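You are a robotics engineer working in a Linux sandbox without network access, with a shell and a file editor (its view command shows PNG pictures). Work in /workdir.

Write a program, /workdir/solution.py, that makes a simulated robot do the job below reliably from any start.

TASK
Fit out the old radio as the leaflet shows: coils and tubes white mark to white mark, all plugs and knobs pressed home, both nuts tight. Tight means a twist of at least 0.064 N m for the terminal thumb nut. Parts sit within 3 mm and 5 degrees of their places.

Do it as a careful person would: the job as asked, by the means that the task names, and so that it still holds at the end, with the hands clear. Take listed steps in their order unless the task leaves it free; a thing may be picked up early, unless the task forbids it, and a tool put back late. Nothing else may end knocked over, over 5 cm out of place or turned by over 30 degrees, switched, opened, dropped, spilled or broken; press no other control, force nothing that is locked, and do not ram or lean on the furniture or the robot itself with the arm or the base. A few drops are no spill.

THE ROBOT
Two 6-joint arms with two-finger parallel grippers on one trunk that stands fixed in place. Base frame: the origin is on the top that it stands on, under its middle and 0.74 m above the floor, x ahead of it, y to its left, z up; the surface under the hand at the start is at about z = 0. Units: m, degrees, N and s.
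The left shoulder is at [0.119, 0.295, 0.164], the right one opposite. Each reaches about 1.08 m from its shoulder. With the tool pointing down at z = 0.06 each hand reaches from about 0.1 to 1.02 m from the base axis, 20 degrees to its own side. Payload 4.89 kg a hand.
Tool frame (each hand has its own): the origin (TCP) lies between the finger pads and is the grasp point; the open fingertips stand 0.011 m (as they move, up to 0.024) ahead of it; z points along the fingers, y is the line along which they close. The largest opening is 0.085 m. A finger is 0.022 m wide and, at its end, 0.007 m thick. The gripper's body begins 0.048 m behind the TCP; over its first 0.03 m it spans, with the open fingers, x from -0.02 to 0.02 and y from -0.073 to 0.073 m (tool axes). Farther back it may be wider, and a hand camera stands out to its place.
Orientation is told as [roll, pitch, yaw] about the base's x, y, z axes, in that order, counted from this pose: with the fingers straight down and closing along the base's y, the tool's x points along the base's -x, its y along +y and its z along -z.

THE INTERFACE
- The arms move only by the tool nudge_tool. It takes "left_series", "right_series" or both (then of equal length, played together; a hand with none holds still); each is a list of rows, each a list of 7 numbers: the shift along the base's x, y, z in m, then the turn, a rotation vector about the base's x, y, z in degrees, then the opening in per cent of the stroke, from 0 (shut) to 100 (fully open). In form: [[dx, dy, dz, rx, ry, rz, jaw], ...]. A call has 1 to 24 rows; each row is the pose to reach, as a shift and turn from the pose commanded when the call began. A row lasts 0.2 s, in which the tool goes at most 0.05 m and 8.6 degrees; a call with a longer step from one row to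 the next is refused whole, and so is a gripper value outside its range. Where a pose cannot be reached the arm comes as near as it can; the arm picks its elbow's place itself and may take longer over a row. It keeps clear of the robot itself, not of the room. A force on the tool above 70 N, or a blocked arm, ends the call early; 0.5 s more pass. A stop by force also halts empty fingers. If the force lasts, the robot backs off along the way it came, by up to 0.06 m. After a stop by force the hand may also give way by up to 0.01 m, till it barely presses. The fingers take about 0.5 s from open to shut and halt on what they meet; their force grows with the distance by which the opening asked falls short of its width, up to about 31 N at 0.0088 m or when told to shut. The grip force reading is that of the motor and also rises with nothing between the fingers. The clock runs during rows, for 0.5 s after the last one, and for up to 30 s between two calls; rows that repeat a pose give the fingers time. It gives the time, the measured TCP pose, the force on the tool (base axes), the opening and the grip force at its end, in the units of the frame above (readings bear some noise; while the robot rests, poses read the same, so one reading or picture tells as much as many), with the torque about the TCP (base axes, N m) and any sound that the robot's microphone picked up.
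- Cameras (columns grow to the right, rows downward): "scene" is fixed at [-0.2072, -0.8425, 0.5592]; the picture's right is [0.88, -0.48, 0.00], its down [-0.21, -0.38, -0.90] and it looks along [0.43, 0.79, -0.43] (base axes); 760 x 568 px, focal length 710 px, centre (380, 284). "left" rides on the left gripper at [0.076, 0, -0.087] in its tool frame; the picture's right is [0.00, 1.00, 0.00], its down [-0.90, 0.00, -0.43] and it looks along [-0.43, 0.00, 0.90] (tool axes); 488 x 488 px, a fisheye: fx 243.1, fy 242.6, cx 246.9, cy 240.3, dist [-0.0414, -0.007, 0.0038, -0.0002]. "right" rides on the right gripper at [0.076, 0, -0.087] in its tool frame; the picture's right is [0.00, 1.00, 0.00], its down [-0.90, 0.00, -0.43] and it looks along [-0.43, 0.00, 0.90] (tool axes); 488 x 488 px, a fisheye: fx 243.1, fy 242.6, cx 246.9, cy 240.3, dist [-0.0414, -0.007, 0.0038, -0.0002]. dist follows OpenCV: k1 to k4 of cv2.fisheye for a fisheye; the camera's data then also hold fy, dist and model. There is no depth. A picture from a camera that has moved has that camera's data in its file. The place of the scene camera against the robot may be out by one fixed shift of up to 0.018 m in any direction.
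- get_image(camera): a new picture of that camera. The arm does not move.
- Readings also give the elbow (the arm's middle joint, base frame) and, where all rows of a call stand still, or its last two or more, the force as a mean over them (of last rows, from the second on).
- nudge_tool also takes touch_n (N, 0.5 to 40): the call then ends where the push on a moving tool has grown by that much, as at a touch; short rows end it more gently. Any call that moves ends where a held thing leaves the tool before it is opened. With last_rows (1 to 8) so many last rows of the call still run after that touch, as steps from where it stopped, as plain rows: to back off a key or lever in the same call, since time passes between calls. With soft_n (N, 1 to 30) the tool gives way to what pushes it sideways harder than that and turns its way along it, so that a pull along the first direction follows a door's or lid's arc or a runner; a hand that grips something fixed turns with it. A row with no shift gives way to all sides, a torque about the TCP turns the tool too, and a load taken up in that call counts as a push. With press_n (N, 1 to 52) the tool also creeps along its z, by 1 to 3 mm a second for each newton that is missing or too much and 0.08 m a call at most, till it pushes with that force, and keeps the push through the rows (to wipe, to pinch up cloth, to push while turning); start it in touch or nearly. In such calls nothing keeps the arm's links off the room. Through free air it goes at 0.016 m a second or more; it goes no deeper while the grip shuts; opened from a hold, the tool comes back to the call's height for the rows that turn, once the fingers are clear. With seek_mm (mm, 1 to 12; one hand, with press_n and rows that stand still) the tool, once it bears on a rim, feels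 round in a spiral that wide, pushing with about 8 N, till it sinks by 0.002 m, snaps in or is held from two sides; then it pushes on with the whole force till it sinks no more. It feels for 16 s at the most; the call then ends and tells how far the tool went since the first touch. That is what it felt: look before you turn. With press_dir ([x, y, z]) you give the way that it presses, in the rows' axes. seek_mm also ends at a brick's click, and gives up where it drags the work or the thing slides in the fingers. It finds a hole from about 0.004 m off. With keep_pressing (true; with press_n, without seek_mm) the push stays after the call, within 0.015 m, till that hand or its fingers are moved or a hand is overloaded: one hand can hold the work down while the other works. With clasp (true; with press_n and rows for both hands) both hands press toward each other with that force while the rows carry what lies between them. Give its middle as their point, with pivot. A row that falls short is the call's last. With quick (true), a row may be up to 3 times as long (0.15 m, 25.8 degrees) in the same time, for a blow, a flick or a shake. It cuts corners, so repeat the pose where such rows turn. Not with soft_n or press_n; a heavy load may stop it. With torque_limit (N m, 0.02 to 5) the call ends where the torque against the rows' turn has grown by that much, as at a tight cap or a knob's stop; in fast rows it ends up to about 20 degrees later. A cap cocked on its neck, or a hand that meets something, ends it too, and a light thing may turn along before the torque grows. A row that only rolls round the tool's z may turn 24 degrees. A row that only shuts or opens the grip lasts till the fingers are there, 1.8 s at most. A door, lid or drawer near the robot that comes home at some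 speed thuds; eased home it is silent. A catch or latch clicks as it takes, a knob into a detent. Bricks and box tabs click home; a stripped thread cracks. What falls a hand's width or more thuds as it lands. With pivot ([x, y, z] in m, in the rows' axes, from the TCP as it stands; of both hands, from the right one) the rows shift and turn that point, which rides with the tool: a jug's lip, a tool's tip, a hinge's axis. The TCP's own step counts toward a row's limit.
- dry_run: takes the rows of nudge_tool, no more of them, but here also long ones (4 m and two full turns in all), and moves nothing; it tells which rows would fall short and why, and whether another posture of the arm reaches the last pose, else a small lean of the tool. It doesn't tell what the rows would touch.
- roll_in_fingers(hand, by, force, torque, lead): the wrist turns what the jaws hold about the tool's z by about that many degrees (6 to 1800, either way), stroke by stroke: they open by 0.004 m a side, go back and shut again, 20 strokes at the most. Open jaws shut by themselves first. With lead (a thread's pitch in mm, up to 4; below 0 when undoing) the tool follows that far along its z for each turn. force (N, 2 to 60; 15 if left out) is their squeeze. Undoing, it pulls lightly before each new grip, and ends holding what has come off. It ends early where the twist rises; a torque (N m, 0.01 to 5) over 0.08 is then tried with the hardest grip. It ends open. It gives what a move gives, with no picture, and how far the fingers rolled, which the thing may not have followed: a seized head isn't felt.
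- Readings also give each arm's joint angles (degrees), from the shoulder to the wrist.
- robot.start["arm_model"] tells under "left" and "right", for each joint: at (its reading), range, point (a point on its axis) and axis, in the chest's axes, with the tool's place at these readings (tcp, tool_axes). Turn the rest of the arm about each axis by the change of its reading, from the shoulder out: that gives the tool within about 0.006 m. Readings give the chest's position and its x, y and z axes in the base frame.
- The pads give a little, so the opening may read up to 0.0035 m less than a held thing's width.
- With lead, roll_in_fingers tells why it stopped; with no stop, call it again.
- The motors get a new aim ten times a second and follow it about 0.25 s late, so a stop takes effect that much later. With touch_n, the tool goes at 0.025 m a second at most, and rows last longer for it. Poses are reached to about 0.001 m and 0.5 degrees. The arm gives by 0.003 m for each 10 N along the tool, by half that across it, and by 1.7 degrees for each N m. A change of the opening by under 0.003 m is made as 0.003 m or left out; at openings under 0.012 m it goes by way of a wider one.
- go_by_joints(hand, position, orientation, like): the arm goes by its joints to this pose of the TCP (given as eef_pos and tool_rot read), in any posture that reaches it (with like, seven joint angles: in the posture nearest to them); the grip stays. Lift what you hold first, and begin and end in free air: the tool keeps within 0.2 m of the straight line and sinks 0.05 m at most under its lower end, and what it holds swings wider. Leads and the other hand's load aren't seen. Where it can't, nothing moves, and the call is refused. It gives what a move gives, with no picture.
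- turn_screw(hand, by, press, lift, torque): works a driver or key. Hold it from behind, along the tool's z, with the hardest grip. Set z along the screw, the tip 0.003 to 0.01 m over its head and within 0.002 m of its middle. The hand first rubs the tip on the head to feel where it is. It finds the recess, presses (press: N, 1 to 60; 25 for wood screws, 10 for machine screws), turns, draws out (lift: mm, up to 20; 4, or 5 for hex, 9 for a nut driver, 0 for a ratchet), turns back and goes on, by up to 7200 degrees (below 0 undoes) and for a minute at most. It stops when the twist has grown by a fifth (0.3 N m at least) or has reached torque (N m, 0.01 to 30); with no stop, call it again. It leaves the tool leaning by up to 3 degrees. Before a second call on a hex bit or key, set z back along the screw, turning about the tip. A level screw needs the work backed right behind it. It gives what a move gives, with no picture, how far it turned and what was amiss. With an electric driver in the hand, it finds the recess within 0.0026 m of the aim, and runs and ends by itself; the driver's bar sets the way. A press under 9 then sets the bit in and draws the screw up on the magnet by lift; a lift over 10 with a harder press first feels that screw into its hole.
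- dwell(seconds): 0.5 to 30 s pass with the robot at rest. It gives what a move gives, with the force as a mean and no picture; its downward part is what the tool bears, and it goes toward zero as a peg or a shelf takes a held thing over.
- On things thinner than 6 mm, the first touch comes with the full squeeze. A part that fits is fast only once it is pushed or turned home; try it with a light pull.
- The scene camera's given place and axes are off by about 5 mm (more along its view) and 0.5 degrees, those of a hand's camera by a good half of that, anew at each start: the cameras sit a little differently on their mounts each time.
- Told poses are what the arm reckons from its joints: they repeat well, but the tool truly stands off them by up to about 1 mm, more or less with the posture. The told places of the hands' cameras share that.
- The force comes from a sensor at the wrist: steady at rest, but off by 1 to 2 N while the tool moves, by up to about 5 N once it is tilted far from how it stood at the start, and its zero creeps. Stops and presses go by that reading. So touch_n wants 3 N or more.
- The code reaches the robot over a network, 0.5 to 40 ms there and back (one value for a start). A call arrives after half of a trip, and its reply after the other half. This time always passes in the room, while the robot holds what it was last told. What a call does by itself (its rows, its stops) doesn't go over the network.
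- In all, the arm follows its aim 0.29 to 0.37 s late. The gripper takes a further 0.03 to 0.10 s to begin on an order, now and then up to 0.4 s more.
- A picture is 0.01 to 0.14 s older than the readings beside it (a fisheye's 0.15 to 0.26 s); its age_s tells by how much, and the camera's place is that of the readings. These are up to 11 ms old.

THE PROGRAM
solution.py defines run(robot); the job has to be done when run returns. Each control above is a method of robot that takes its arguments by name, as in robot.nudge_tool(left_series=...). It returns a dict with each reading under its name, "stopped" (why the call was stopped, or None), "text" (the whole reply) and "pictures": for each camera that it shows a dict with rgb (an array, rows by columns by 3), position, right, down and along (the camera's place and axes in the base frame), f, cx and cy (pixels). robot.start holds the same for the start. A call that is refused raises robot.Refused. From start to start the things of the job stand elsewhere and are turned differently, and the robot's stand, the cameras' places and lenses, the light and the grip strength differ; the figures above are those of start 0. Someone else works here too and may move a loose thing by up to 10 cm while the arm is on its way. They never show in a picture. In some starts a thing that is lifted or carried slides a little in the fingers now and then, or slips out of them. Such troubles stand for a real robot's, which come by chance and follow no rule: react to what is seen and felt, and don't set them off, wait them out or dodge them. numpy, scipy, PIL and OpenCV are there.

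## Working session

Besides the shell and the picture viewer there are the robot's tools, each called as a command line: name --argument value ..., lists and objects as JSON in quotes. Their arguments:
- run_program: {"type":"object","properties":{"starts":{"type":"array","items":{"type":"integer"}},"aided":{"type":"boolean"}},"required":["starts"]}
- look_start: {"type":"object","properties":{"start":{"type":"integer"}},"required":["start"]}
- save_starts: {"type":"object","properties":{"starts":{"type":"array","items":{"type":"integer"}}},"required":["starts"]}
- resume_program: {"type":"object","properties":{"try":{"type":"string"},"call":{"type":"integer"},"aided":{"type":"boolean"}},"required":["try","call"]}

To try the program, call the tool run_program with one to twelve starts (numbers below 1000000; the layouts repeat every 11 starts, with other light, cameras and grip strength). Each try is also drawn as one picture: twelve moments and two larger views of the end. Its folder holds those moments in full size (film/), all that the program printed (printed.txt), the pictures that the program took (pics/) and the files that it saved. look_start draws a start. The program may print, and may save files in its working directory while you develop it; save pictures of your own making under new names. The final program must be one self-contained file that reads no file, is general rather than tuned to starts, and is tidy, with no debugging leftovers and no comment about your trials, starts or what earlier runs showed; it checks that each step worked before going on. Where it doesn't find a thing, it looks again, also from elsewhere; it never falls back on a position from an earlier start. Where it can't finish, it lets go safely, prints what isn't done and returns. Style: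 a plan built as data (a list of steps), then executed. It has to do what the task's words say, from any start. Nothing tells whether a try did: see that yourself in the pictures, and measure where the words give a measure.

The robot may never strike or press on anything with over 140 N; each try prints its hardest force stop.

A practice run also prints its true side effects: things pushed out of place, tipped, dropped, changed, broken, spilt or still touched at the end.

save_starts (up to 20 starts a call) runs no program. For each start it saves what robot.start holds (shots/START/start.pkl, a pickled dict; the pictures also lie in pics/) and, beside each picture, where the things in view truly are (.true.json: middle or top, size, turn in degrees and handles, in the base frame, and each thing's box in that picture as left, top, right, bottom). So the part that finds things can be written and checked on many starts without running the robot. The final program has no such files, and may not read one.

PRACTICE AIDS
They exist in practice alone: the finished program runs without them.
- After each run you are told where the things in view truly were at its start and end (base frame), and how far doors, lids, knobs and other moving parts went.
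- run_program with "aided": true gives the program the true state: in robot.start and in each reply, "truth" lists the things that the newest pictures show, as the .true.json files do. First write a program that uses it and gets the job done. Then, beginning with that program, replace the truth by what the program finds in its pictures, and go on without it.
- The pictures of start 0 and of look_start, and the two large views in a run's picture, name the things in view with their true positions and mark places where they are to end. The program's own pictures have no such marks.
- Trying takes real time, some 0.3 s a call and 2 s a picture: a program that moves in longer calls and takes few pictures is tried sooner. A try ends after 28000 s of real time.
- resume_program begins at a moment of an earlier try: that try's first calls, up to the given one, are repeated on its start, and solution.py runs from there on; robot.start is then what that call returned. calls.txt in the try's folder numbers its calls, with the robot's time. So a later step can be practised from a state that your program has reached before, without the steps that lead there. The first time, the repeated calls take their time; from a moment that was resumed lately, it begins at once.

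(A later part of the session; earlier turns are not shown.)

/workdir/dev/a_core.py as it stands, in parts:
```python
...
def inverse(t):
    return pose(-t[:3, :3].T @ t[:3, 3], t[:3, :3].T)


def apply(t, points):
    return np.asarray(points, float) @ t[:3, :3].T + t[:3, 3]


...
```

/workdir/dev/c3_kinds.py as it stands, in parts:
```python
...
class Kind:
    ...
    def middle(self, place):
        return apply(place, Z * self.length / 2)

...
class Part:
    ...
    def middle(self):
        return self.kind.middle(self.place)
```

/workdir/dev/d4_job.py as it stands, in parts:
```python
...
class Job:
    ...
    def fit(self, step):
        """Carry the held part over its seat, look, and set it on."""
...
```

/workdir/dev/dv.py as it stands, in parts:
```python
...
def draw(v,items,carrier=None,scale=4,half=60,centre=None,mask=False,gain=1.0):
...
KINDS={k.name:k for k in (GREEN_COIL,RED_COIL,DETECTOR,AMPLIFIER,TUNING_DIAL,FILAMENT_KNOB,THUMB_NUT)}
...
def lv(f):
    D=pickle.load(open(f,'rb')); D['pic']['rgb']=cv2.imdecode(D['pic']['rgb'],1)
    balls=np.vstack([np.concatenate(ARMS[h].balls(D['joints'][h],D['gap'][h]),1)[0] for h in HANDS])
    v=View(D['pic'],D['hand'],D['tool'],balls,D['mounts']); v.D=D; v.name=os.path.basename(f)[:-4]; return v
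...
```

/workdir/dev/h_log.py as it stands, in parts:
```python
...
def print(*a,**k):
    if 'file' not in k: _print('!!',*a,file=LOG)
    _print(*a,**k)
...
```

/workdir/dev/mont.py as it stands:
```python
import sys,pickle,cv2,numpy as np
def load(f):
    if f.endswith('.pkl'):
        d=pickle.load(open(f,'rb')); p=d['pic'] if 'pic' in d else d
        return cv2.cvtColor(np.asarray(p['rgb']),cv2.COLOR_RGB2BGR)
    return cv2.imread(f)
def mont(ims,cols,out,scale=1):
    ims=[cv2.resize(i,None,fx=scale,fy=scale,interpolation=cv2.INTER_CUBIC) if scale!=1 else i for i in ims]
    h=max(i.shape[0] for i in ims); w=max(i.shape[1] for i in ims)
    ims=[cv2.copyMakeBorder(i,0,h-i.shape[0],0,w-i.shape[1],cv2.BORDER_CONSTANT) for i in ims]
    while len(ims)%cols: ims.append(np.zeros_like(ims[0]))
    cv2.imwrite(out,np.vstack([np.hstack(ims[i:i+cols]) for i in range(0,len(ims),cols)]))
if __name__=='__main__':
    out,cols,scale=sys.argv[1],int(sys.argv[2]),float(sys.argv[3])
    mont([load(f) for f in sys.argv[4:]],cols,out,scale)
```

```bash
cd /workdir/dev; cat > s6.py <<'EOF'
from dv import *
run='017_start44'; ims=[]
vs=[lv(f'/workdir/runs/{run}/v/{n:04d}.pkl') for n in (103,106,109,112,115,118,121,124,128)]; hand,kn,grip,_=vs[0].D['hold']; k=KINDS[kn]; slack=[0.0015]*3+[0.1]*3
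g2=lv(f'/workdir/runs/{run}/v/0170.pkl').D['hold'][2]; g1=vs[-1].D['hold'][2]
g,s,_=fit(k.shape,g2,vs[:6],[0.003,0.003,0.004,4,4,0],(8,5,3,2,1.5),hand,slack); print(s,g[:3,3],g[:3,2])
for v in vs:
    t=[t for t in v.D['truth'] if 'ampl' in t['name'] and t['centre'][2]>0.06]
    g,s,_=fit(k.shape,g1,[v],[0.003,0.003,0.004,4,4,0],(5,3,2,1.5),hand)
    print(v.name,round(s,2),[(apply(inverse(v.tools[hand]),np.array(u['centre']))*1000).round(1) for u in t],(k.middle(g1)*1000).round(1))
    ims.append(draw(v,[(k.shape,g1)],carrier=hand,scale=2,half=130))
mont(ims,3,'/workdir/pics/m1.png')
EOF
python3 s6.py
```

```text
0.44775631991116266 [ 0.0031 -0.0047  0.0677] [-0.0426  0.0694 -0.9967]
0103 0.62 [array([ 0.1, -1.4, 25. ])] [ 0.4 -1.5 17.8]
0106 0.72 [array([ 0.5, -1. , 25.2])] [ 0.4 -1.5 17.8]
0109 0.76 [array([ 0.2, -1.8, 25. ])] [ 0.4 -1.5 17.8]
0112 0.43 [array([ 1.4, -1.9, 29.6])] [ 0.4 -1.5 17.8]
0115 0.7 [array([ 1.5, -1.5, 29.9])] [ 0.4 -1.5 17.8]
0118 0.75 [array([ 1.8, -1.6, 29.6])] [ 0.4 -1.5 17.8]
0121 0.74 [array([ 2. , -1.6, 29.4])] [ 0.4 -1.5 17.8]
0124 0.43 [array([ 1.5, -2. , 30.1])] [ 0.4 -1.5 17.8]
0128 0.6 [array([ 1.7, -1.5, 29.4])] [ 0.4 -1.5 17.8]
```

View /workdir/pics/m1.png

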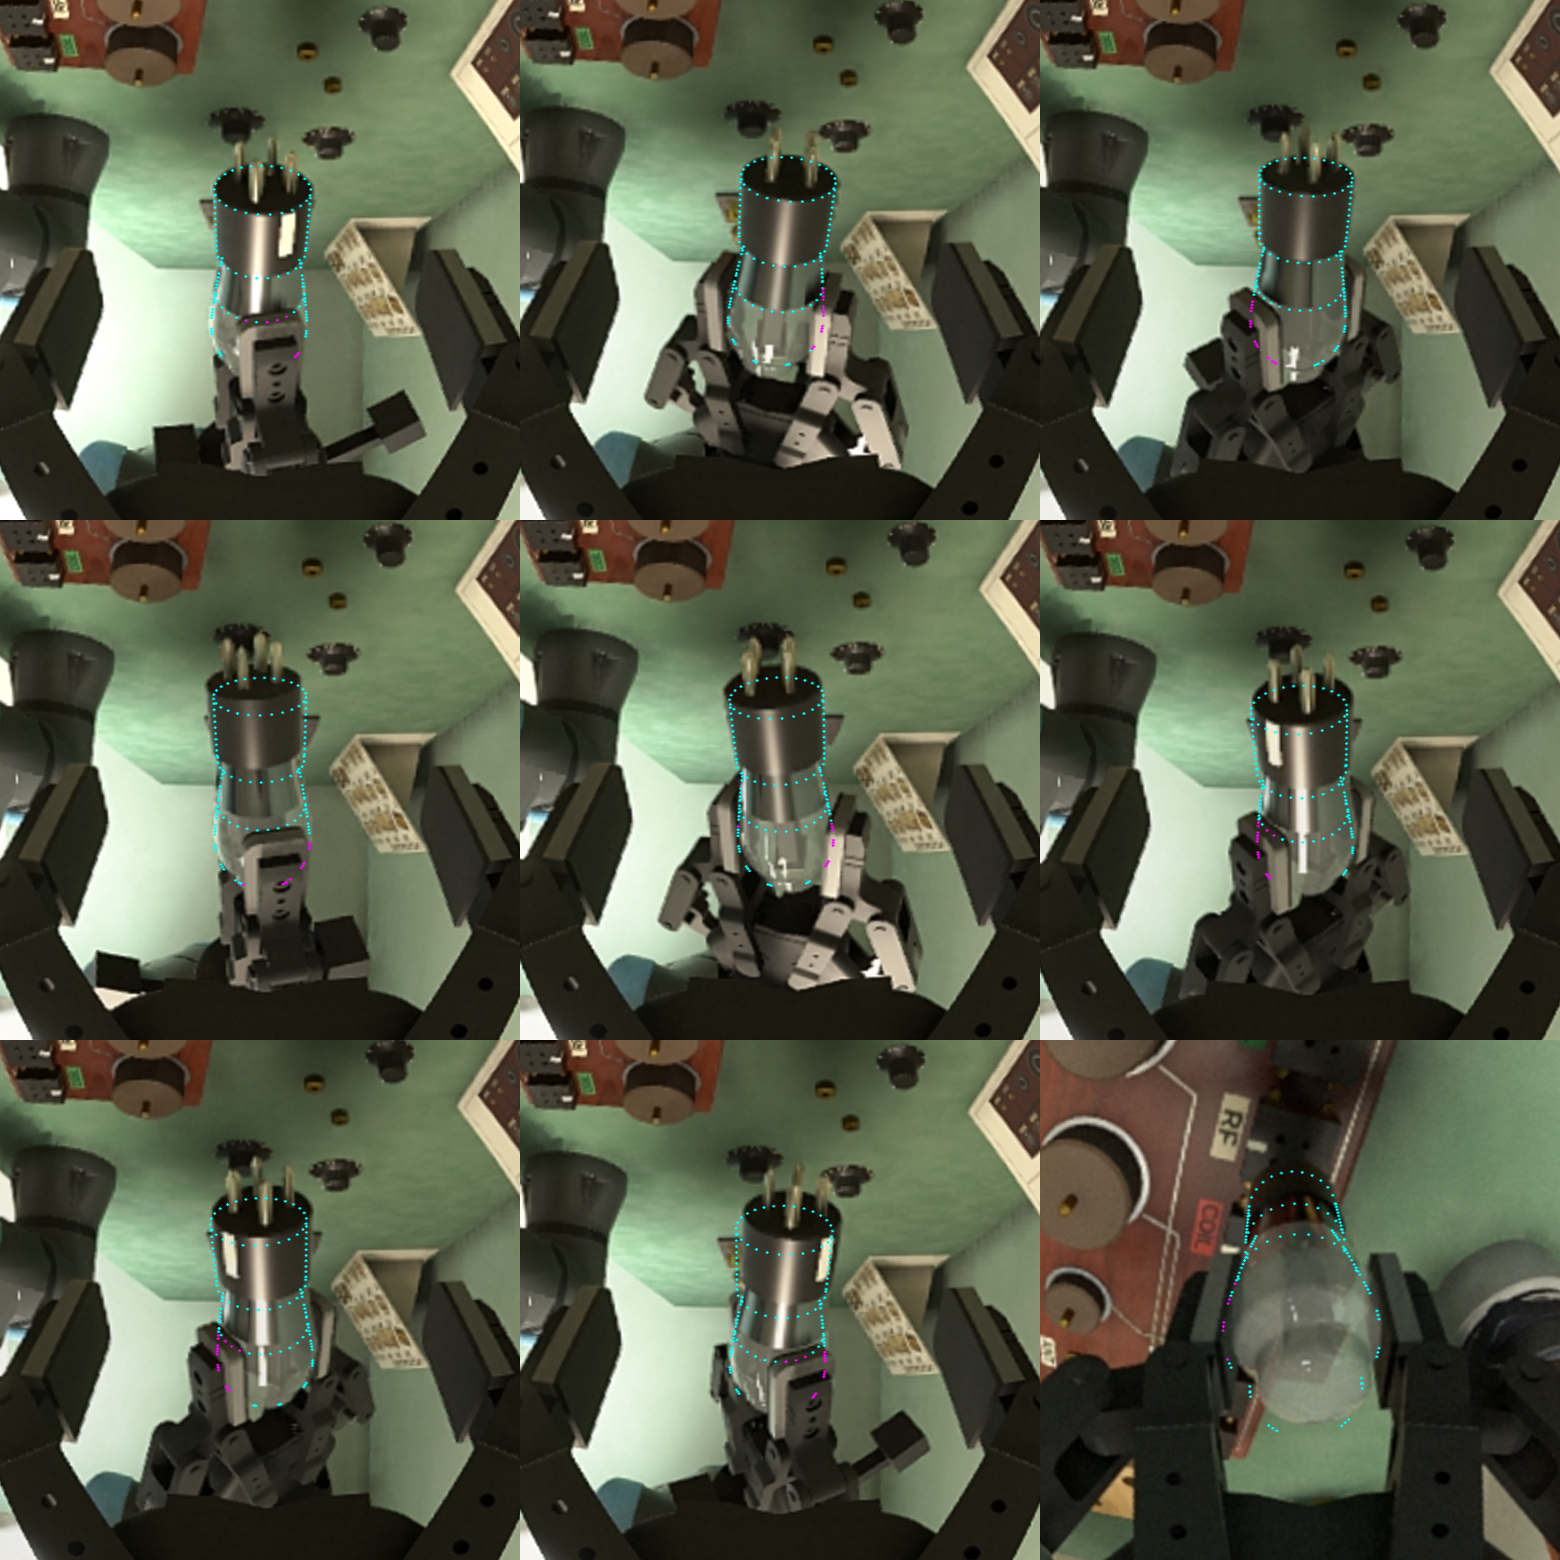

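```bash
cd /workdir; ls; ls dev; wc -l dev/*.py | tail -60; cat mk.sh
```

```text
__pycache__
dev
mk.sh
pics
runs
shots
solution.py
start0
CAL.pkl
G6.pkl
Pradio.pkl
SC.pkl
a_core.py
b_motion.py
ba.py
base0.py
c1_vision.py
c2_shapes.py
c3_kinds.py
c4_chart.py
c5_fallen.py
camlib.py
d1_grips.py
d2_scene.py
d3_hands.py
d4_job.py
drops.py
dv.py
e1.py
e2.py
e3.py
e4.py
e5.py
e6.py
e7.py
e8.py
e9.py
ed.py
fake.py
h_log.py
in_det.pkl
in_red.pkl
k6.py
lg.sh
mont.py
o1.txt
o2.txt
old
old_d3.txt
old_d4.txt
pushes.py
refine.py
s2.py
s3.py
s4.py
s5.py
s6.py
stray.py
sv.py
t1.py
t10.py
t11.py
t12.py
t13.py
t14.py
t15.py
t16.py
t17.py
t18.py
t19.py
t2.py
t20.py
t21.py
t22.py
t3.py
t4.py
t5.py
t6.py
t7.py
t8.py
t9.py
t_blk.py
t_cov.py
t_dbg.py
t_dry.py
t_dry2.py
t_grasp.py
t_job.py
t_lay.py
t_plug.py
t_plug2.py
t_post.py
t_radio.py
t_small.py
x_truth.py
x_util.py
    55 dev/e2.py
    67 dev/e3.py
    47 dev/e4.py
    33 dev/e5.py
    43 dev/e6.py
    10 dev/e7.py
    16 dev/e8.py
    45 dev/e9.py
     2 dev/ed.py
    29 dev/fake.py
    66 dev/h_log.py
     5 dev/k6.py
    15 dev/mont.py
    19 dev/pushes.py
    41 dev/refine.py
     8 dev/s2.py
    42 dev/s3.py
    19 dev/s4.py
    13 dev/s5.py
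    11 dev/s6.py
    28 dev/stray.py
    15 dev/sv.py
     8 dev/t1.py
    21 dev/t10.py
    22 dev/t11.py
    13 dev/t12.py
     9 dev/t13.py
    11 dev/t14.py
     8 dev/t15.py
    17 dev/t16.py
    13 dev/t17.py
    11 dev/t18.py
     8 dev/t19.py
    35 dev/t2.py
    22 dev/t20.py
     9 dev/t21.py
    10 dev/t22.py
    37 dev/t3.py
     8 dev/t4.py
    14 dev/t5.py
    10 dev/t6.py
    19 dev/t7.py
    13 dev/t8.py
    11 dev/t9.py
     9 dev/t_blk.py
    24 dev/t_cov.py
    10 dev/t_dbg.py
    25 dev/t_dry.py
    18 dev/t_dry2.py
    15 dev/t_grasp.py
    40 dev/t_job.py
    11 dev/t_lay.py
    30 dev/t_plug.py
    22 dev/t_plug2.py
    18 dev/t_post.py
    38 dev/t_radio.py
    24 dev/t_small.py
    21 dev/x_truth.py
    46 dev/x_util.py
  3808 total
#!/bin/bash
# usage: mk.sh [experiment.py]
cd /workdir
python3 - "$@" <<'PY'
import glob,os,sys
fs=sorted(glob.glob('dev/[a-d]_*.py')+glob.glob('dev/[a-d][0-9]_*.py'),key=lambda f:os.path.basename(f).replace('_','0'))
if len(sys.argv)>1: fs+=['dev/x_util.py']+['dev/'+a for a in sys.argv[1:]]
open('solution.py','w').write(''.join(open(f).read() for f in fs))
PY
python3 -m py_compile solution.py && wc -l solution.py
```

```bash
cd /workdir; cat dev/a_core.py dev/b_motion.py
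```

```text
import copy
import itertools
from dataclasses import dataclass, replace
from functools import cached_property

import cv2
import numpy as np
from scipy import ndimage
from scipy.spatial.transform import Rotation

# ---------------------------------------------------------------------------------------------
# Geometry helpers (metres and degrees; a pose is a 4 x 4 matrix)
# ---------------------------------------------------------------------------------------------

MM = 0.001
X, Y, Z = np.eye(3)
DOWN = np.diag([-1.0, 1.0, -1.0])
HANDS = ("left", "right")


class Trouble(Exception):
    """A step did not work as planned."""


def other(hand):
    return "left" if hand == "right" else "right"


def norm(v):
    return np.linalg.norm(v, axis=-1)


def unit(v):
    v = np.asarray(v, float)
    return v / np.maximum(norm(v), 1e-12)[..., None]


def wrap(angle):
    return (angle + 180.0) % 360.0 - 180.0


def heading(v):
    return float(np.degrees(np.arctan2(v[1], v[0])))


def angle_between(a, b):
    return float(np.degrees(np.arccos(np.clip(unit(a) @ unit(b), -1, 1))))


def turn(vector):
    return Rotation.from_rotvec(vector, degrees=True).as_matrix()


def turn_vector(matrix):
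    return Rotation.from_matrix(matrix).as_rotvec(degrees=True)


def pose(position=(0, 0, 0), axes=None):
    result = np.eye(4)
    result[:3, 3] = position
    if axes is not None:
        result[:3, :3] = axes
    return result


def frame(position, z, x):
    """The pose whose z axis is z and whose x axis lies nearest to x."""
    z = unit(z)
    y = unit(np.cross(z, x))
    return pose(position, np.column_stack([np.cross(y, z), y, z]))


def inverse(t):
    return pose(-t[:3, :3].T @ t[:3, 3], t[:3, :3].T)


def apply(t, points):
    return np.asarray(points, float) @ t[:3, :3].T + t[:3, 3]


def shifted(t, shift):
    return pose(t[:3, 3] + shift, t[:3, :3])


def spun(t, angle):
    """The pose turned about its own z axis."""
    return t @ pose(axes=turn(Z * angle))


def backed(t, distance):
    """The pose drawn back along its own z axis."""
    return t @ pose(-distance * Z)


def pointing_down(position, yaw=0.0):
    return pose(position, turn(Z * yaw) @ DOWN)


def blend(a, b, share):
    swing = turn_vector(b[:3, :3] @ a[:3, :3].T)
    return pose(a[:3, 3] + (b[:3, 3] - a[:3, 3]) * share, turn(swing * share) @ a[:3, :3])


def apart(a, b):
    """Distance and angle between two poses."""
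    return norm(b[:3, 3] - a[:3, 3]), norm(turn_vector(b[:3, :3] @ a[:3, :3].T))


# ---------------------------------------------------------------------------------------------
# The arms: kinematics and a hull of balls
# ---------------------------------------------------------------------------------------------

STROKE = 0.085
CAMERA_MOUNT = frame((0.076, 0, -0.087), (-0.4286, 0, 0.9035), Y)


def finger_reach(gap):
    """How far the fingertips stand ahead of the TCP at an opening."""
    return np.interp(gap, [0.0, 0.02, 0.04, 0.06, 0.085], [0.024, 0.0238, 0.0222, 0.0187, 0.011])


def hand_balls(gap):
    """Balls (x, y, z, radius) in the tool frame that cover the gripper and its camera."""
    tip, half = finger_reach(gap), gap / 2
    balls = [(0, 0, z, 0.040) for z in (-0.105, -0.135)]
    balls += [(0, 0, -0.072, 0.026), (0.081, 0, -0.098, 0.023), (0.05, 0, -0.11, 0.018)]
    for side in (-1, 1):
        balls += [(x, side * (half + 0.004), tip - back, 0.0042)
                  for x in (-0.0075, 0, 0.0075) for back in (0.004, 0.012, 0.02, 0.028)]
        balls += [(x, side * (half + 0.011), tip - 0.038, 0.011) for x in (-0.005, 0.005)]
        balls += [(0, side * (half + 0.013), tip - 0.055, 0.018),
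                  (0, side * (0.032 + 0.5 * half), -0.07, 0.021),
                  (0, side * 0.03, -0.075, 0.024)]
    return np.array(balls)


class Arm:
    """A six-joint arm; the left one is the mirror image of the right one."""

    UPPER, FORE, OFFSET, WRIST, TOOL = 0.425, 0.392, 0.134, 0.1, 0.242

    def __init__(self, name, start):
        model = start["arm_model"][name]
        self.mirror = np.array([1.0, 1.0 if name == "right" else -1.0, 1.0])
        self.shoulder = (np.array(model["point"][0]) + start["chest position"]) * self.mirror
        self.limits = np.delete(np.array(model["range"]), 2, axis=0) + [1.0, -1.0]

    def links(self, joints):
        """For rows of joint angles: points along the arm, its sideways axis and the tool's pose."""
        q = np.radians(np.atleast_2d(joints))[:, :, None]
        out = np.cos(q[:, 0]) * X + np.sin(q[:, 0]) * Y
        side = np.cross(Z, out)

        def leaning(angle):
            return np.sin(angle) * out + np.cos(angle) * Z

        pitch = q[:, 1] + q[:, 2] - q[:, 3]
        elbow = self.shoulder + self.UPPER * leaning(q[:, 1])
        wrist = elbow + self.FORE * leaning(q[:, 1] + q[:, 2])
        link = leaning(pitch + np.pi / 2)
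        centre = wrist + self.OFFSET * side + self.WRIST * link
        z = np.cos(q[:, 4]) * side - np.sin(q[:, 4]) * leaning(pitch)
        x = -link * np.cos(q[:, 5]) - np.cross(z, link) * np.sin(q[:, 5])
        x, z = x * self.mirror, z * self.mirror
        tool = np.tile(np.eye(4), (len(q), 1, 1))
        tool[:, :3] = np.stack([x, np.cross(z, x), z, centre * self.mirror + self.TOOL * z], -1)
        points = [np.broadcast_to(self.shoulder, elbow.shape), elbow, wrist, centre]
        return [p * self.mirror for p in points], side * self.mirror, tool

    def tool(self, joints):
        return self.links(joints)[2][0]

    def solve(self, tool):
        """The elbow-up joint angles that reach a pose, or None."""
        x, z, tcp = (tool[:3, i] * self.mirror for i in (0, 2, 3))
        centre = tcp - self.TOOL * z - self.shoulder
        radius = np.hypot(*centre[:2])
        if radius < self.OFFSET + 0.02:
            return None
        pan = np.arctan2(centre[1], centre[0]) - np.arcsin(self.OFFSET / radius)
        out, side = np.array([[np.cos(pan), np.sin(pan), 0], [-np.sin(pan), np.cos(pan), 0]])
        pitch = np.arctan2(-z @ out, -z[2])
        link = np.cos(pitch) * out - np.sin(pitch) * Z
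        wrist = centre - self.WRIST * link
        ahead, up = wrist @ out, wrist[2]
        bend = (ahead ** 2 + up ** 2 - self.UPPER ** 2 - self.FORE ** 2) / (2 * self.UPPER * self.FORE)
        if abs(bend) > 0.97 or abs(z @ side) > 0.96:
            return None
        bend = np.arccos(bend)
        lift = np.arctan2(ahead, up) - np.arctan2(self.FORE * np.sin(bend),
                                                  self.UPPER + self.FORE * np.cos(bend))
        roll = np.arctan2(-x @ np.cross(z, link), -x @ link)
        joints = np.degrees([pan, lift, bend, lift + bend - pitch, np.arccos(z @ side), roll])
        inside = np.all(joints >= self.limits[:, 0]) and np.all(joints <= self.limits[:, 1])
        return joints if inside else None

    def balls(self, joints, gap, load=None):
        """Hulls of the shoulder with the upper arm, of the forearm with the wrist, and of the hand."""
        (shoulder, elbow, wrist, centre), side, tool = self.links(joints)

        def rod(a, b, radius, count):
            share = np.linspace(0, 1, count)[None, :, None]
            points = a[:, None] * (1 - share) + b[:, None] * share
            return np.concatenate([points, np.full_like(points[..., :1], radius)], -1)

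        bend = wrist + self.OFFSET * side
        along = tool[:, :3, 2]
        near = [rod(shoulder - 0.15 * Z, shoulder - 0.11 * Z, 0.076, 2),
                rod(shoulder - 0.07 * Z, shoulder + 0.02 * Z, 0.063, 4),
                rod(shoulder + 0.04 * side, shoulder + 0.158 * side, 0.063, 5),
                rod(shoulder + 0.138 * side, elbow + 0.138 * side, 0.053, 13),
                rod(elbow + 0.02 * side, elbow + 0.158 * side, 0.062, 5)]
        far = [rod(elbow + 0.007 * side, wrist + 0.007 * side, 0.042, 14),
               rod(wrist - 0.013 * side, bend, 0.044, 6),
               rod(bend - 0.2 * (centre - bend), centre, 0.044, 5),
               rod(centre - 0.02 * along, centre + 0.09 * along, 0.044, 5)]
        local = hand_balls(gap) if load is None else np.vstack([hand_balls(gap), load])
        hand = np.empty((len(tool), len(local), 4))
        hand[..., :3] = local[:, :3] @ tool[:, :3, :3].transpose(0, 2, 1) + tool[:, None, :3, 3]
        hand[..., 3] = local[:, 3]
        return np.concatenate(near, 1), np.concatenate(far, 1), hand


def ball_gap(a, b):
    """The least gap between two sets of balls, for each row of the first."""
    squares = (a[..., :3] ** 2).sum(-1)[..., None] + (b[..., :3] ** 2).sum(-1)[..., None, :]
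    squares -= 2 * a[..., :3] @ np.swapaxes(b[..., :3], -1, -2)
    return (np.sqrt(np.maximum(squares, 0)) - a[..., 3:] - b[..., None, :, 3]).min((-1, -2))


# ---------------------------------------------------------------------------------------------
# The room as obstacles
# ---------------------------------------------------------------------------------------------

@dataclass
class Solid:
    """A box, or with round=True a cylinder about z, given by its middle and half sizes."""
    place: np.ndarray
    half: tuple
    round: bool = False

    def distance(self, points):
        local = (points - self.place[:3, 3]) @ self.place[:3, :3]
        if self.round:
            over = np.stack([norm(local[..., :2]) - self.half[0], abs(local[..., 2]) - self.half[2]], -1)
        else:
            over = abs(local) - self.half
        return norm(np.maximum(over, 0)) + np.minimum(over.max(-1), 0)


def moved(solids, place):
    copies = [copy.copy(solid) for solid in solids]
    for solid in copies:
        solid.place = place @ solid.place
    return copies


def solid_gap(solids, balls, enough=0.03):
    """For each row of balls: its least gap to the solids, counted up to `enough`."""
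    gap = np.full(balls.shape[:-1], enough)
    x, y, z = np.moveaxis(balls[..., :3], -1, 0)
    for solid in solids:
        middle, span = solid.place[:3, 3], abs(solid.place[:3, :3]) @ solid.half + enough
        near = ((abs(z - middle[2]) < span[2] + balls[..., 3]) & (abs(x - middle[0]) < span[0] + balls[..., 3])
                & (abs(y - middle[1]) < span[1] + balls[..., 3]))
        if near.any():
            gap[near] = np.minimum(gap[near], solid.distance(balls[near][:, :3]) - balls[near][:, 3])
    return gap.min(-1)


TRUNK = [Solid(pose((0, 0, 0.05)), (0.05, 0.05, 0.05), True),
         Solid(pose((-0.01, 0, 0.1)), (0.095, 0.035, 0.035)),
         Solid(frame((-0.125, 0, 0.61), (-0.25, 0, 0.97), X), (0.04, 0.04, 0.53), True)]


class Room:
    """What the arms have to keep clear of: walls and named groups of solids."""

    def __init__(self):
        self.left_wall, self.back_wall = 0.575, 0.66
        self.solids = {}

    def gap(self, balls, without=()):
        walls = np.minimum(self.left_wall - balls[..., 1], self.back_wall - balls[..., 0])
        solids = [s for name, group in self.solids.items() if name not in without for s in group]
        return np.minimum((walls - balls[..., 3]).min(-1), solid_gap(solids + TRUNK, balls))


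# ---------------------------------------------------------------------------------------------
# Moving
# ---------------------------------------------------------------------------------------------

ROW_SHIFT, ROW_TURN, ROW_ROLL, CALL_ROWS = 0.045, 8.0, 20, 24
SELF_MARGIN = 0.02  # the robot stops by itself when its links come about this near each other
YIELD = 0.0004  # how far the arm gives for each newton
PARKING = [np.array([pan, lift, bend, lift + bend, 90.0, 0.0])
           for pan in range(-10, 120, 20) for lift, bend in ((0, 90), (0, 60), (-20, 100), (-5, 35))]
PARKING += [np.array([pan, -5, 35, 30, 90.0, 0.0]) for pan in (-40, -80, -120, -150)]


class Body:
    """The two arms: what they read, where they may go, and the calls that move them."""

    def __init__(self, robot, room):
        self.robot, self.room, self.state = robot, room, robot.start
        self.arms = {hand: Arm(hand, robot.start) for hand in HANDS}
        self.aim = {hand: self.tool(hand) for hand in HANDS}
        self.jaw = {hand: self.gap(hand) for hand in HANDS}
        self.load = dict.fromkeys(HANDS)
        self.heard = ""

    def tool(self, hand):
        axes = Rotation.from_euler("xyz", self.state[hand + "_tool_rot"], degrees=True).as_matrix()
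        return pose(self.state[hand + "_eef_pos"], axes @ DOWN)

    def joints(self, hand):
        return np.delete(self.state[hand + "_joint angles"], 2)

    def gap(self, hand):
        return self.state[hand + "_finger_gap"]

    def squeeze(self, hand):
        return self.state[hand + "_grip_force"]

    def force(self, hand):
        return np.array(self.state[hand + "_force"])

    def hull(self, hand, joints=None, gap=None):
        """Balls over an arm and its load, or, with a gap, over the empty hand at that opening."""
        joints = self.joints(hand) if joints is None else joints
        if gap is not None:
            return self.arms[hand].balls(joints, gap)
        return self.arms[hand].balls(joints, max(self.gap(hand), self.jaw[hand]), self.load[hand])

    def bare_hull(self):
        """Balls over both arms as they stand, without their loads."""
        return np.vstack([np.concatenate(self.hull(hand, gap=self.gap(hand)), 1)[0] for hand in HANDS])

    def clearance(self, hand, joints, gap=None, without=()):
        """For rows of joint angles: how far the arm keeps from the room, itself and the other shoulder."""
        near, far, tool = self.hull(hand, joints, gap)
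        arm = np.minimum(self.room.gap(np.concatenate([near[:, 6:], far], 1)),
                         (far[..., 2] - far[..., 3]).min(-1))
        outer = np.concatenate([far[:, 10:], self.arms[hand].balls(joints, STROKE)[2]], 1)
        own = np.minimum(ball_gap(outer, near[:, :-7]), ball_gap(outer, self.hull(other(hand))[0][:, :6]))
        return np.minimum(np.minimum(arm - 0.008, own - SELF_MARGIN), self.room.gap(tool, without))

    def spacing(self, hand, joints, others=None, gap=None):
        """For rows of joint angles: how far the arm keeps from the other one."""
        return ball_gap(np.concatenate(self.hull(hand, joints, gap), 1),
                        np.concatenate(self.hull(other(hand), others), 1))

    def room_to_move(self, hand, joints):
        tool = self.hull(hand, joints)[2]
        above = (tool[..., 2] - tool[..., 3]).min(-1)
        return np.minimum(np.minimum(self.clearance(hand, joints), above), self.spacing(hand, joints) - SELF_MARGIN)

    def track(self, hand, poses):
        """Joint angles along straight lines through the poses, or None where the arm cannot follow."""
        dense = list(poses[:1])
        for a, b in zip(poses, poses[1:]):
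            shift, angle = apart(a, b)
            count = int(max(shift / 0.012, angle / 6)) + 1
            dense += [blend(a, b, (i + 1) / count) for i in range(count)]
        joints = [self.arms[hand].solve(p) for p in dense]
        if any(q is None for q in joints) or abs(np.diff(joints, axis=0)).max(initial=0) > 40:
            return None
        return np.array(joints)

    def leeway(self, hand, poses, gap=None, without=()):
        """How far the arm would keep from everything that stays put on its way through the poses."""
        joints = self.track(hand, poses)
        return -np.inf if joints is None else self.clearance(hand, joints, gap, without).min()

    def call(self, name, **arguments):
        try:
            self.state = getattr(self.robot, name)(**arguments)
        except self.robot.Refused as reason:
            raise Trouble(f"{name} was refused: {reason}") from reason
        self.heard += str(self.state.get("heard") or "")
        return self.state["stopped"]

    def follow(self, hand, poses, **options):
        """Play poses as rows; returns why the motion was stopped, if it was."""
        for first in range(0, len(poses), CALL_ROWS):
            base, rows = self.aim[hand], []
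            for target in poses[first:first + CALL_ROWS]:
                swing = turn_vector(target[:3, :3] @ base[:3, :3].T)
                opening = np.clip(100 * self.jaw[hand] / STROKE, 0, 100)
                rows.append([float(v) for v in (*(target[:3, 3] - base[:3, 3]), *swing, opening)])
            stopped = self.call("nudge_tool", **{hand + "_series": rows}, **options)
            off, swing = apart(self.tool(hand), target)
            short = f"{hand} hand out of reach" in self.state["text"]
            astray = (off > 0.0025 or swing > 1.5) and (short or norm(self.force(hand)) < 8)
            self.aim[hand] = self.tool(hand) if stopped or astray else target
            if stopped and "left the tool" in stopped:
                raise Trouble(f"the {hand} hand has lost its hold")
            if stopped:
                return stopped
            if astray and short:
                raise Trouble(f"the {hand} hand fell short of its aim")
        return None

    def slide(self, hand, target, speed=0.1, **options):
        """A straight move; returns why it was stopped, if it was."""
        start = self.aim[hand]
        shift, angle = apart(start, target)
        count = int(max(shift / min(0.2 * speed, ROW_SHIFT), angle / ROW_TURN)) + 1
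        return self.follow(hand, [blend(start, target, (i + 1) / count) for i in range(count)], **options)

    def glide(self, hand, target, speed=0.1):
        """A straight move that is expected to meet nothing."""
        stopped = self.slide(hand, target, speed)
        if stopped:
            raise Trouble(f"the {hand} hand was {stopped}")

    def settle(self, hand, target, tip=(0, 0, 0)):
        """Come to a pose nearby in steps, taking out the arm's error; last that at a tip in the tool frame."""
        for distance in (0.008, 0.004):
            self.glide(hand, backed(target, distance))
            self.aim[hand] = self.tool(hand)
        self.glide(hand, shifted(self.aim[hand], apply(target, tip) - apply(self.aim[hand], tip)))

    def feel(self, hand, target, force=6, speed=0.025):
        """Go toward a pose till the hand touches something; returns how much of the way is left."""
        self.slide(hand, target, speed, touch_n=force)
        return (target[:3, 3] - self.tool(hand)[:3, 3]) @ target[:3, 2]

    def press(self, hand, force, **options):
        """Press down, then ease off; returns the height that the tool had under the push."""
        free = self.force(hand)[2]
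        self.rest(hand, 12, press_n=force, press_dir=[0, 0, -1], **options)
        pressed = self.tool(hand)
        self.aim[hand] = shifted(pressed, -Z * YIELD * max(self.force(hand)[2] - free, 0))
        self.slide(hand, pressed)
        self.aim[hand] = self.tool(hand)
        return pressed[2, 3]

    def sink(self, hand, force, floor):
        """Press down, giving way to the sides, till something snaps or the tool sinks no more.

        Returns how far above the floor the tool stays.
        """
        for _ in range(3):
            before = self.tool(hand)[2, 3]
            height = self.press(hand, force, soft_n=2)
            if self.snapped() or before - height < 0.001 or height < floor - 0.002:
                break
        return height - floor

    def snapped(self):
        return "snap" in self.heard or "click" in self.heard

    def held_down(self, hand, force=5):
        """Whether what the hand holds withstands a light pull."""
        start = self.aim[hand]
        held = bool(self.slide(hand, shifted(start, 0.008 * Z), 0.008, touch_n=force))
        if held:
            self.slide(hand, start)
        return held

    def roll(self, hand, angle, lead, **options):
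        """Turn what lies between the fingers, stroke by stroke; returns how far, and why that ended early."""
        stopped = self.call("roll_in_fingers", hand=hand, by=angle, lead=lead, **options)
        self.aim[hand] = self.tool(hand)
        self.jaw[hand] = 0 if self.squeeze(hand) > 5 else self.gap(hand)
        return self.state["fingers rolled"], stopped or ""

    def face(self, hand, wrist):
        """Roll the hand till its last joint stands at an angle, or as near to it as it goes."""
        arm = self.arms[hand]
        self.spin(hand, (np.clip(wrap(wrist), *arm.limits[5] * 0.98) - self.joints(hand)[5]) * arm.mirror[1])

    def wrist_after(self, hand, angle):
        return self.joints(hand)[5] + angle * self.arms[hand].mirror[1]

    def spin(self, hand, angle):
        """Roll the hand about its own axis."""
        count = int(abs(angle) / ROW_ROLL) + 1
        stopped = self.follow(hand, [spun(self.aim[hand], angle * (i + 1) / count) for i in range(count)])
        if stopped:
            raise Trouble(f"the {hand} hand was {stopped}")

    def rest(self, hand, rows=2, **options):
        return self.follow(hand, [self.aim[hand]] * rows, **options)

    def grip(self, hand, gap):
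        self.jaw[hand] = gap
        self.rest(hand, 3)

    def route(self, hand, goal, margin=0.02):
        """Joint angles to pass through on a free way to the goal, or None."""
        arm, start = self.arms[hand], self.joints(hand)
        nodes = [start, goal]
        for tool in arm.links(np.linspace(start, goal, 4))[2]:
            for back, rise in ((0.04, 0), (0, 0.05), (0, 0.12), (0.1, 0.05), (0, 0.22)):
                nodes.append(arm.solve(shifted(tool, rise * Z - back * tool[:3, 2])))
        for pan, (lift, bend) in itertools.product((-20, 5, 30, 55, 80), ((-15, 115), (10, 95), (0, 70), (-5, 35))):
            nodes += [np.array([pan, lift, bend, lift + bend, 90, end[5]]) for end in (start, goal)]
        nodes = np.array([q for q in nodes if q is not None])
        slack = self.room_to_move(hand, nodes)
        need = np.minimum(margin, slack - 0.002)
        keep = (slack > margin) | (np.arange(len(nodes)) < 2) | (slack > slack[:2].min() + 0.004)
        nodes, need = nodes[keep], need[keep]
        cost = norm((nodes[:, None] - nodes[None]) * [1, 1, 0.8, 0.4, 0.4, 0.2]) + 8
        checked = set()
        while True:
            total, before = np.full(len(nodes), np.inf), np.zeros(len(nodes), int)
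            total[0] = 0
            for _ in range(5):
                ways = total[:, None] + cost
                better = ways.min(0) < total
                total[better], before[better] = ways.min(0)[better], ways.argmin(0)[better]
            if np.isinf(total[1]):
                return None
            way = [1]
            while way[0] != 0:
                way.insert(0, before[way[0]])
            legs = [leg for leg in zip(way, way[1:]) if leg not in checked]
            if not legs:
                return nodes[way]
            i, j = legs[0]
            checked.add((i, j))
            count = int(norm((nodes[j] - nodes[i]) * [1, 1, 1, 0.5, 0.5, 0.2]) / 1.5) + 3
            steps = np.linspace(nodes[i], nodes[j], count)
            tcp = arm.links(steps)[2][:, :3, 3]
            allowed = np.minimum(need[i] + 0.2 * norm(tcp - tcp[0]), need[j] + 0.2 * norm(tcp - tcp[-1]))
            if np.any(self.room_to_move(hand, steps) < np.minimum(allowed, max(min(need[i], need[j]), 0.6 * margin))):
                cost[i, j] = np.inf

    def drive(self, hand, way):
        """Go through joint angles, starting and ending gently."""
        dense = np.vstack([np.linspace(a, b, 80) for a, b in zip(way, way[1:])])
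        tools = self.arms[hand].links(dense)[2]
        spin = Rotation.from_matrix(tools[1:, :3, :3] @ tools[:-1, :3, :3].transpose(0, 2, 1)).magnitude()
        effort = np.max([norm(np.diff(tools[:, :3, 3], axis=0)) / ROW_SHIFT, np.degrees(spin) / ROW_TURN,
                         abs(np.diff(dense, axis=0)).max(1) / 9], 0)
        effort = np.concatenate([[0], np.cumsum(effort)])
        count = int(effort[-1]) + 2
        pace = np.array([0.5] + [1.0] * (count - 1) + [0.5])
        marks = np.cumsum(pace) / pace.sum() * effort[-1]
        joints = np.column_stack([np.interp(marks, effort, column) for column in dense.T])
        stopped = self.follow(hand, list(self.arms[hand].links(joints)[2]))
        if stopped:
            raise Trouble(f"the {hand} arm was {stopped}")

    def make_way(self, hand, joints, enough):
        """Park the other arm so that this one has room at the given rows of joint angles."""
        idle = other(hand)
        present, now = self.spacing(hand, joints).min(), self.joints(idle)
        if present > enough:
            return
        spots = [np.append(spot[:5], now[5]) for spot in PARKING]
        spots = [(min(self.spacing(hand, joints, spot).min(), enough + 0.01), spot) for spot in spots
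                 if self.room_to_move(idle, spot)[0] > 0.003]
        for space, spot in sorted(spots, key=lambda s: norm(s[1] - now) - 5000 * s[0]):
            way = self.route(idle, spot) if space > present + 0.003 else None
            if way is not None:
                self.drive(idle, way)
                return

    def park(self, hand):
        """Take a hand up and to its own side."""
        for spot in sorted(PARKING, key=lambda spot: abs(spot[0] - 15)):
            spot = np.append(spot[:5], self.joints(hand)[5])
            way = self.route(hand, spot) if self.room_to_move(hand, spot)[0] > 0.015 else None
            if way is not None:
                return self.drive(hand, way)

    def travel(self, hand, target, then=(), alone=True):
        """A planned move through free air.

        With `alone`, the other arm first makes way for it and for the poses that are to follow.
        """
        needed = self.track(hand, [target, *then])
        if needed is None or self.clearance(hand, needed[0])[0] < -0.003:
            raise Trouble(f"the {hand} hand cannot reach {target[:3, 3].round(3)}")
        whole = np.vstack([np.linspace(self.joints(hand), needed[0], 15), needed])
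        for keep_free, enough, margin in ((needed, 0.06, 0.02), (whole, 0.08, 0.02), (whole, 0.2, 0.007)):
            if alone:
                self.make_way(hand, keep_free, enough)
            way = self.route(hand, needed[0], margin) if self.spacing(hand, needed).min() > 0.015 * alone else None
            if way is not None:
                return self.drive(hand, way)
        raise Trouble(f"the {hand} arm finds no free way to {target[:3, 3].round(3)}")
```

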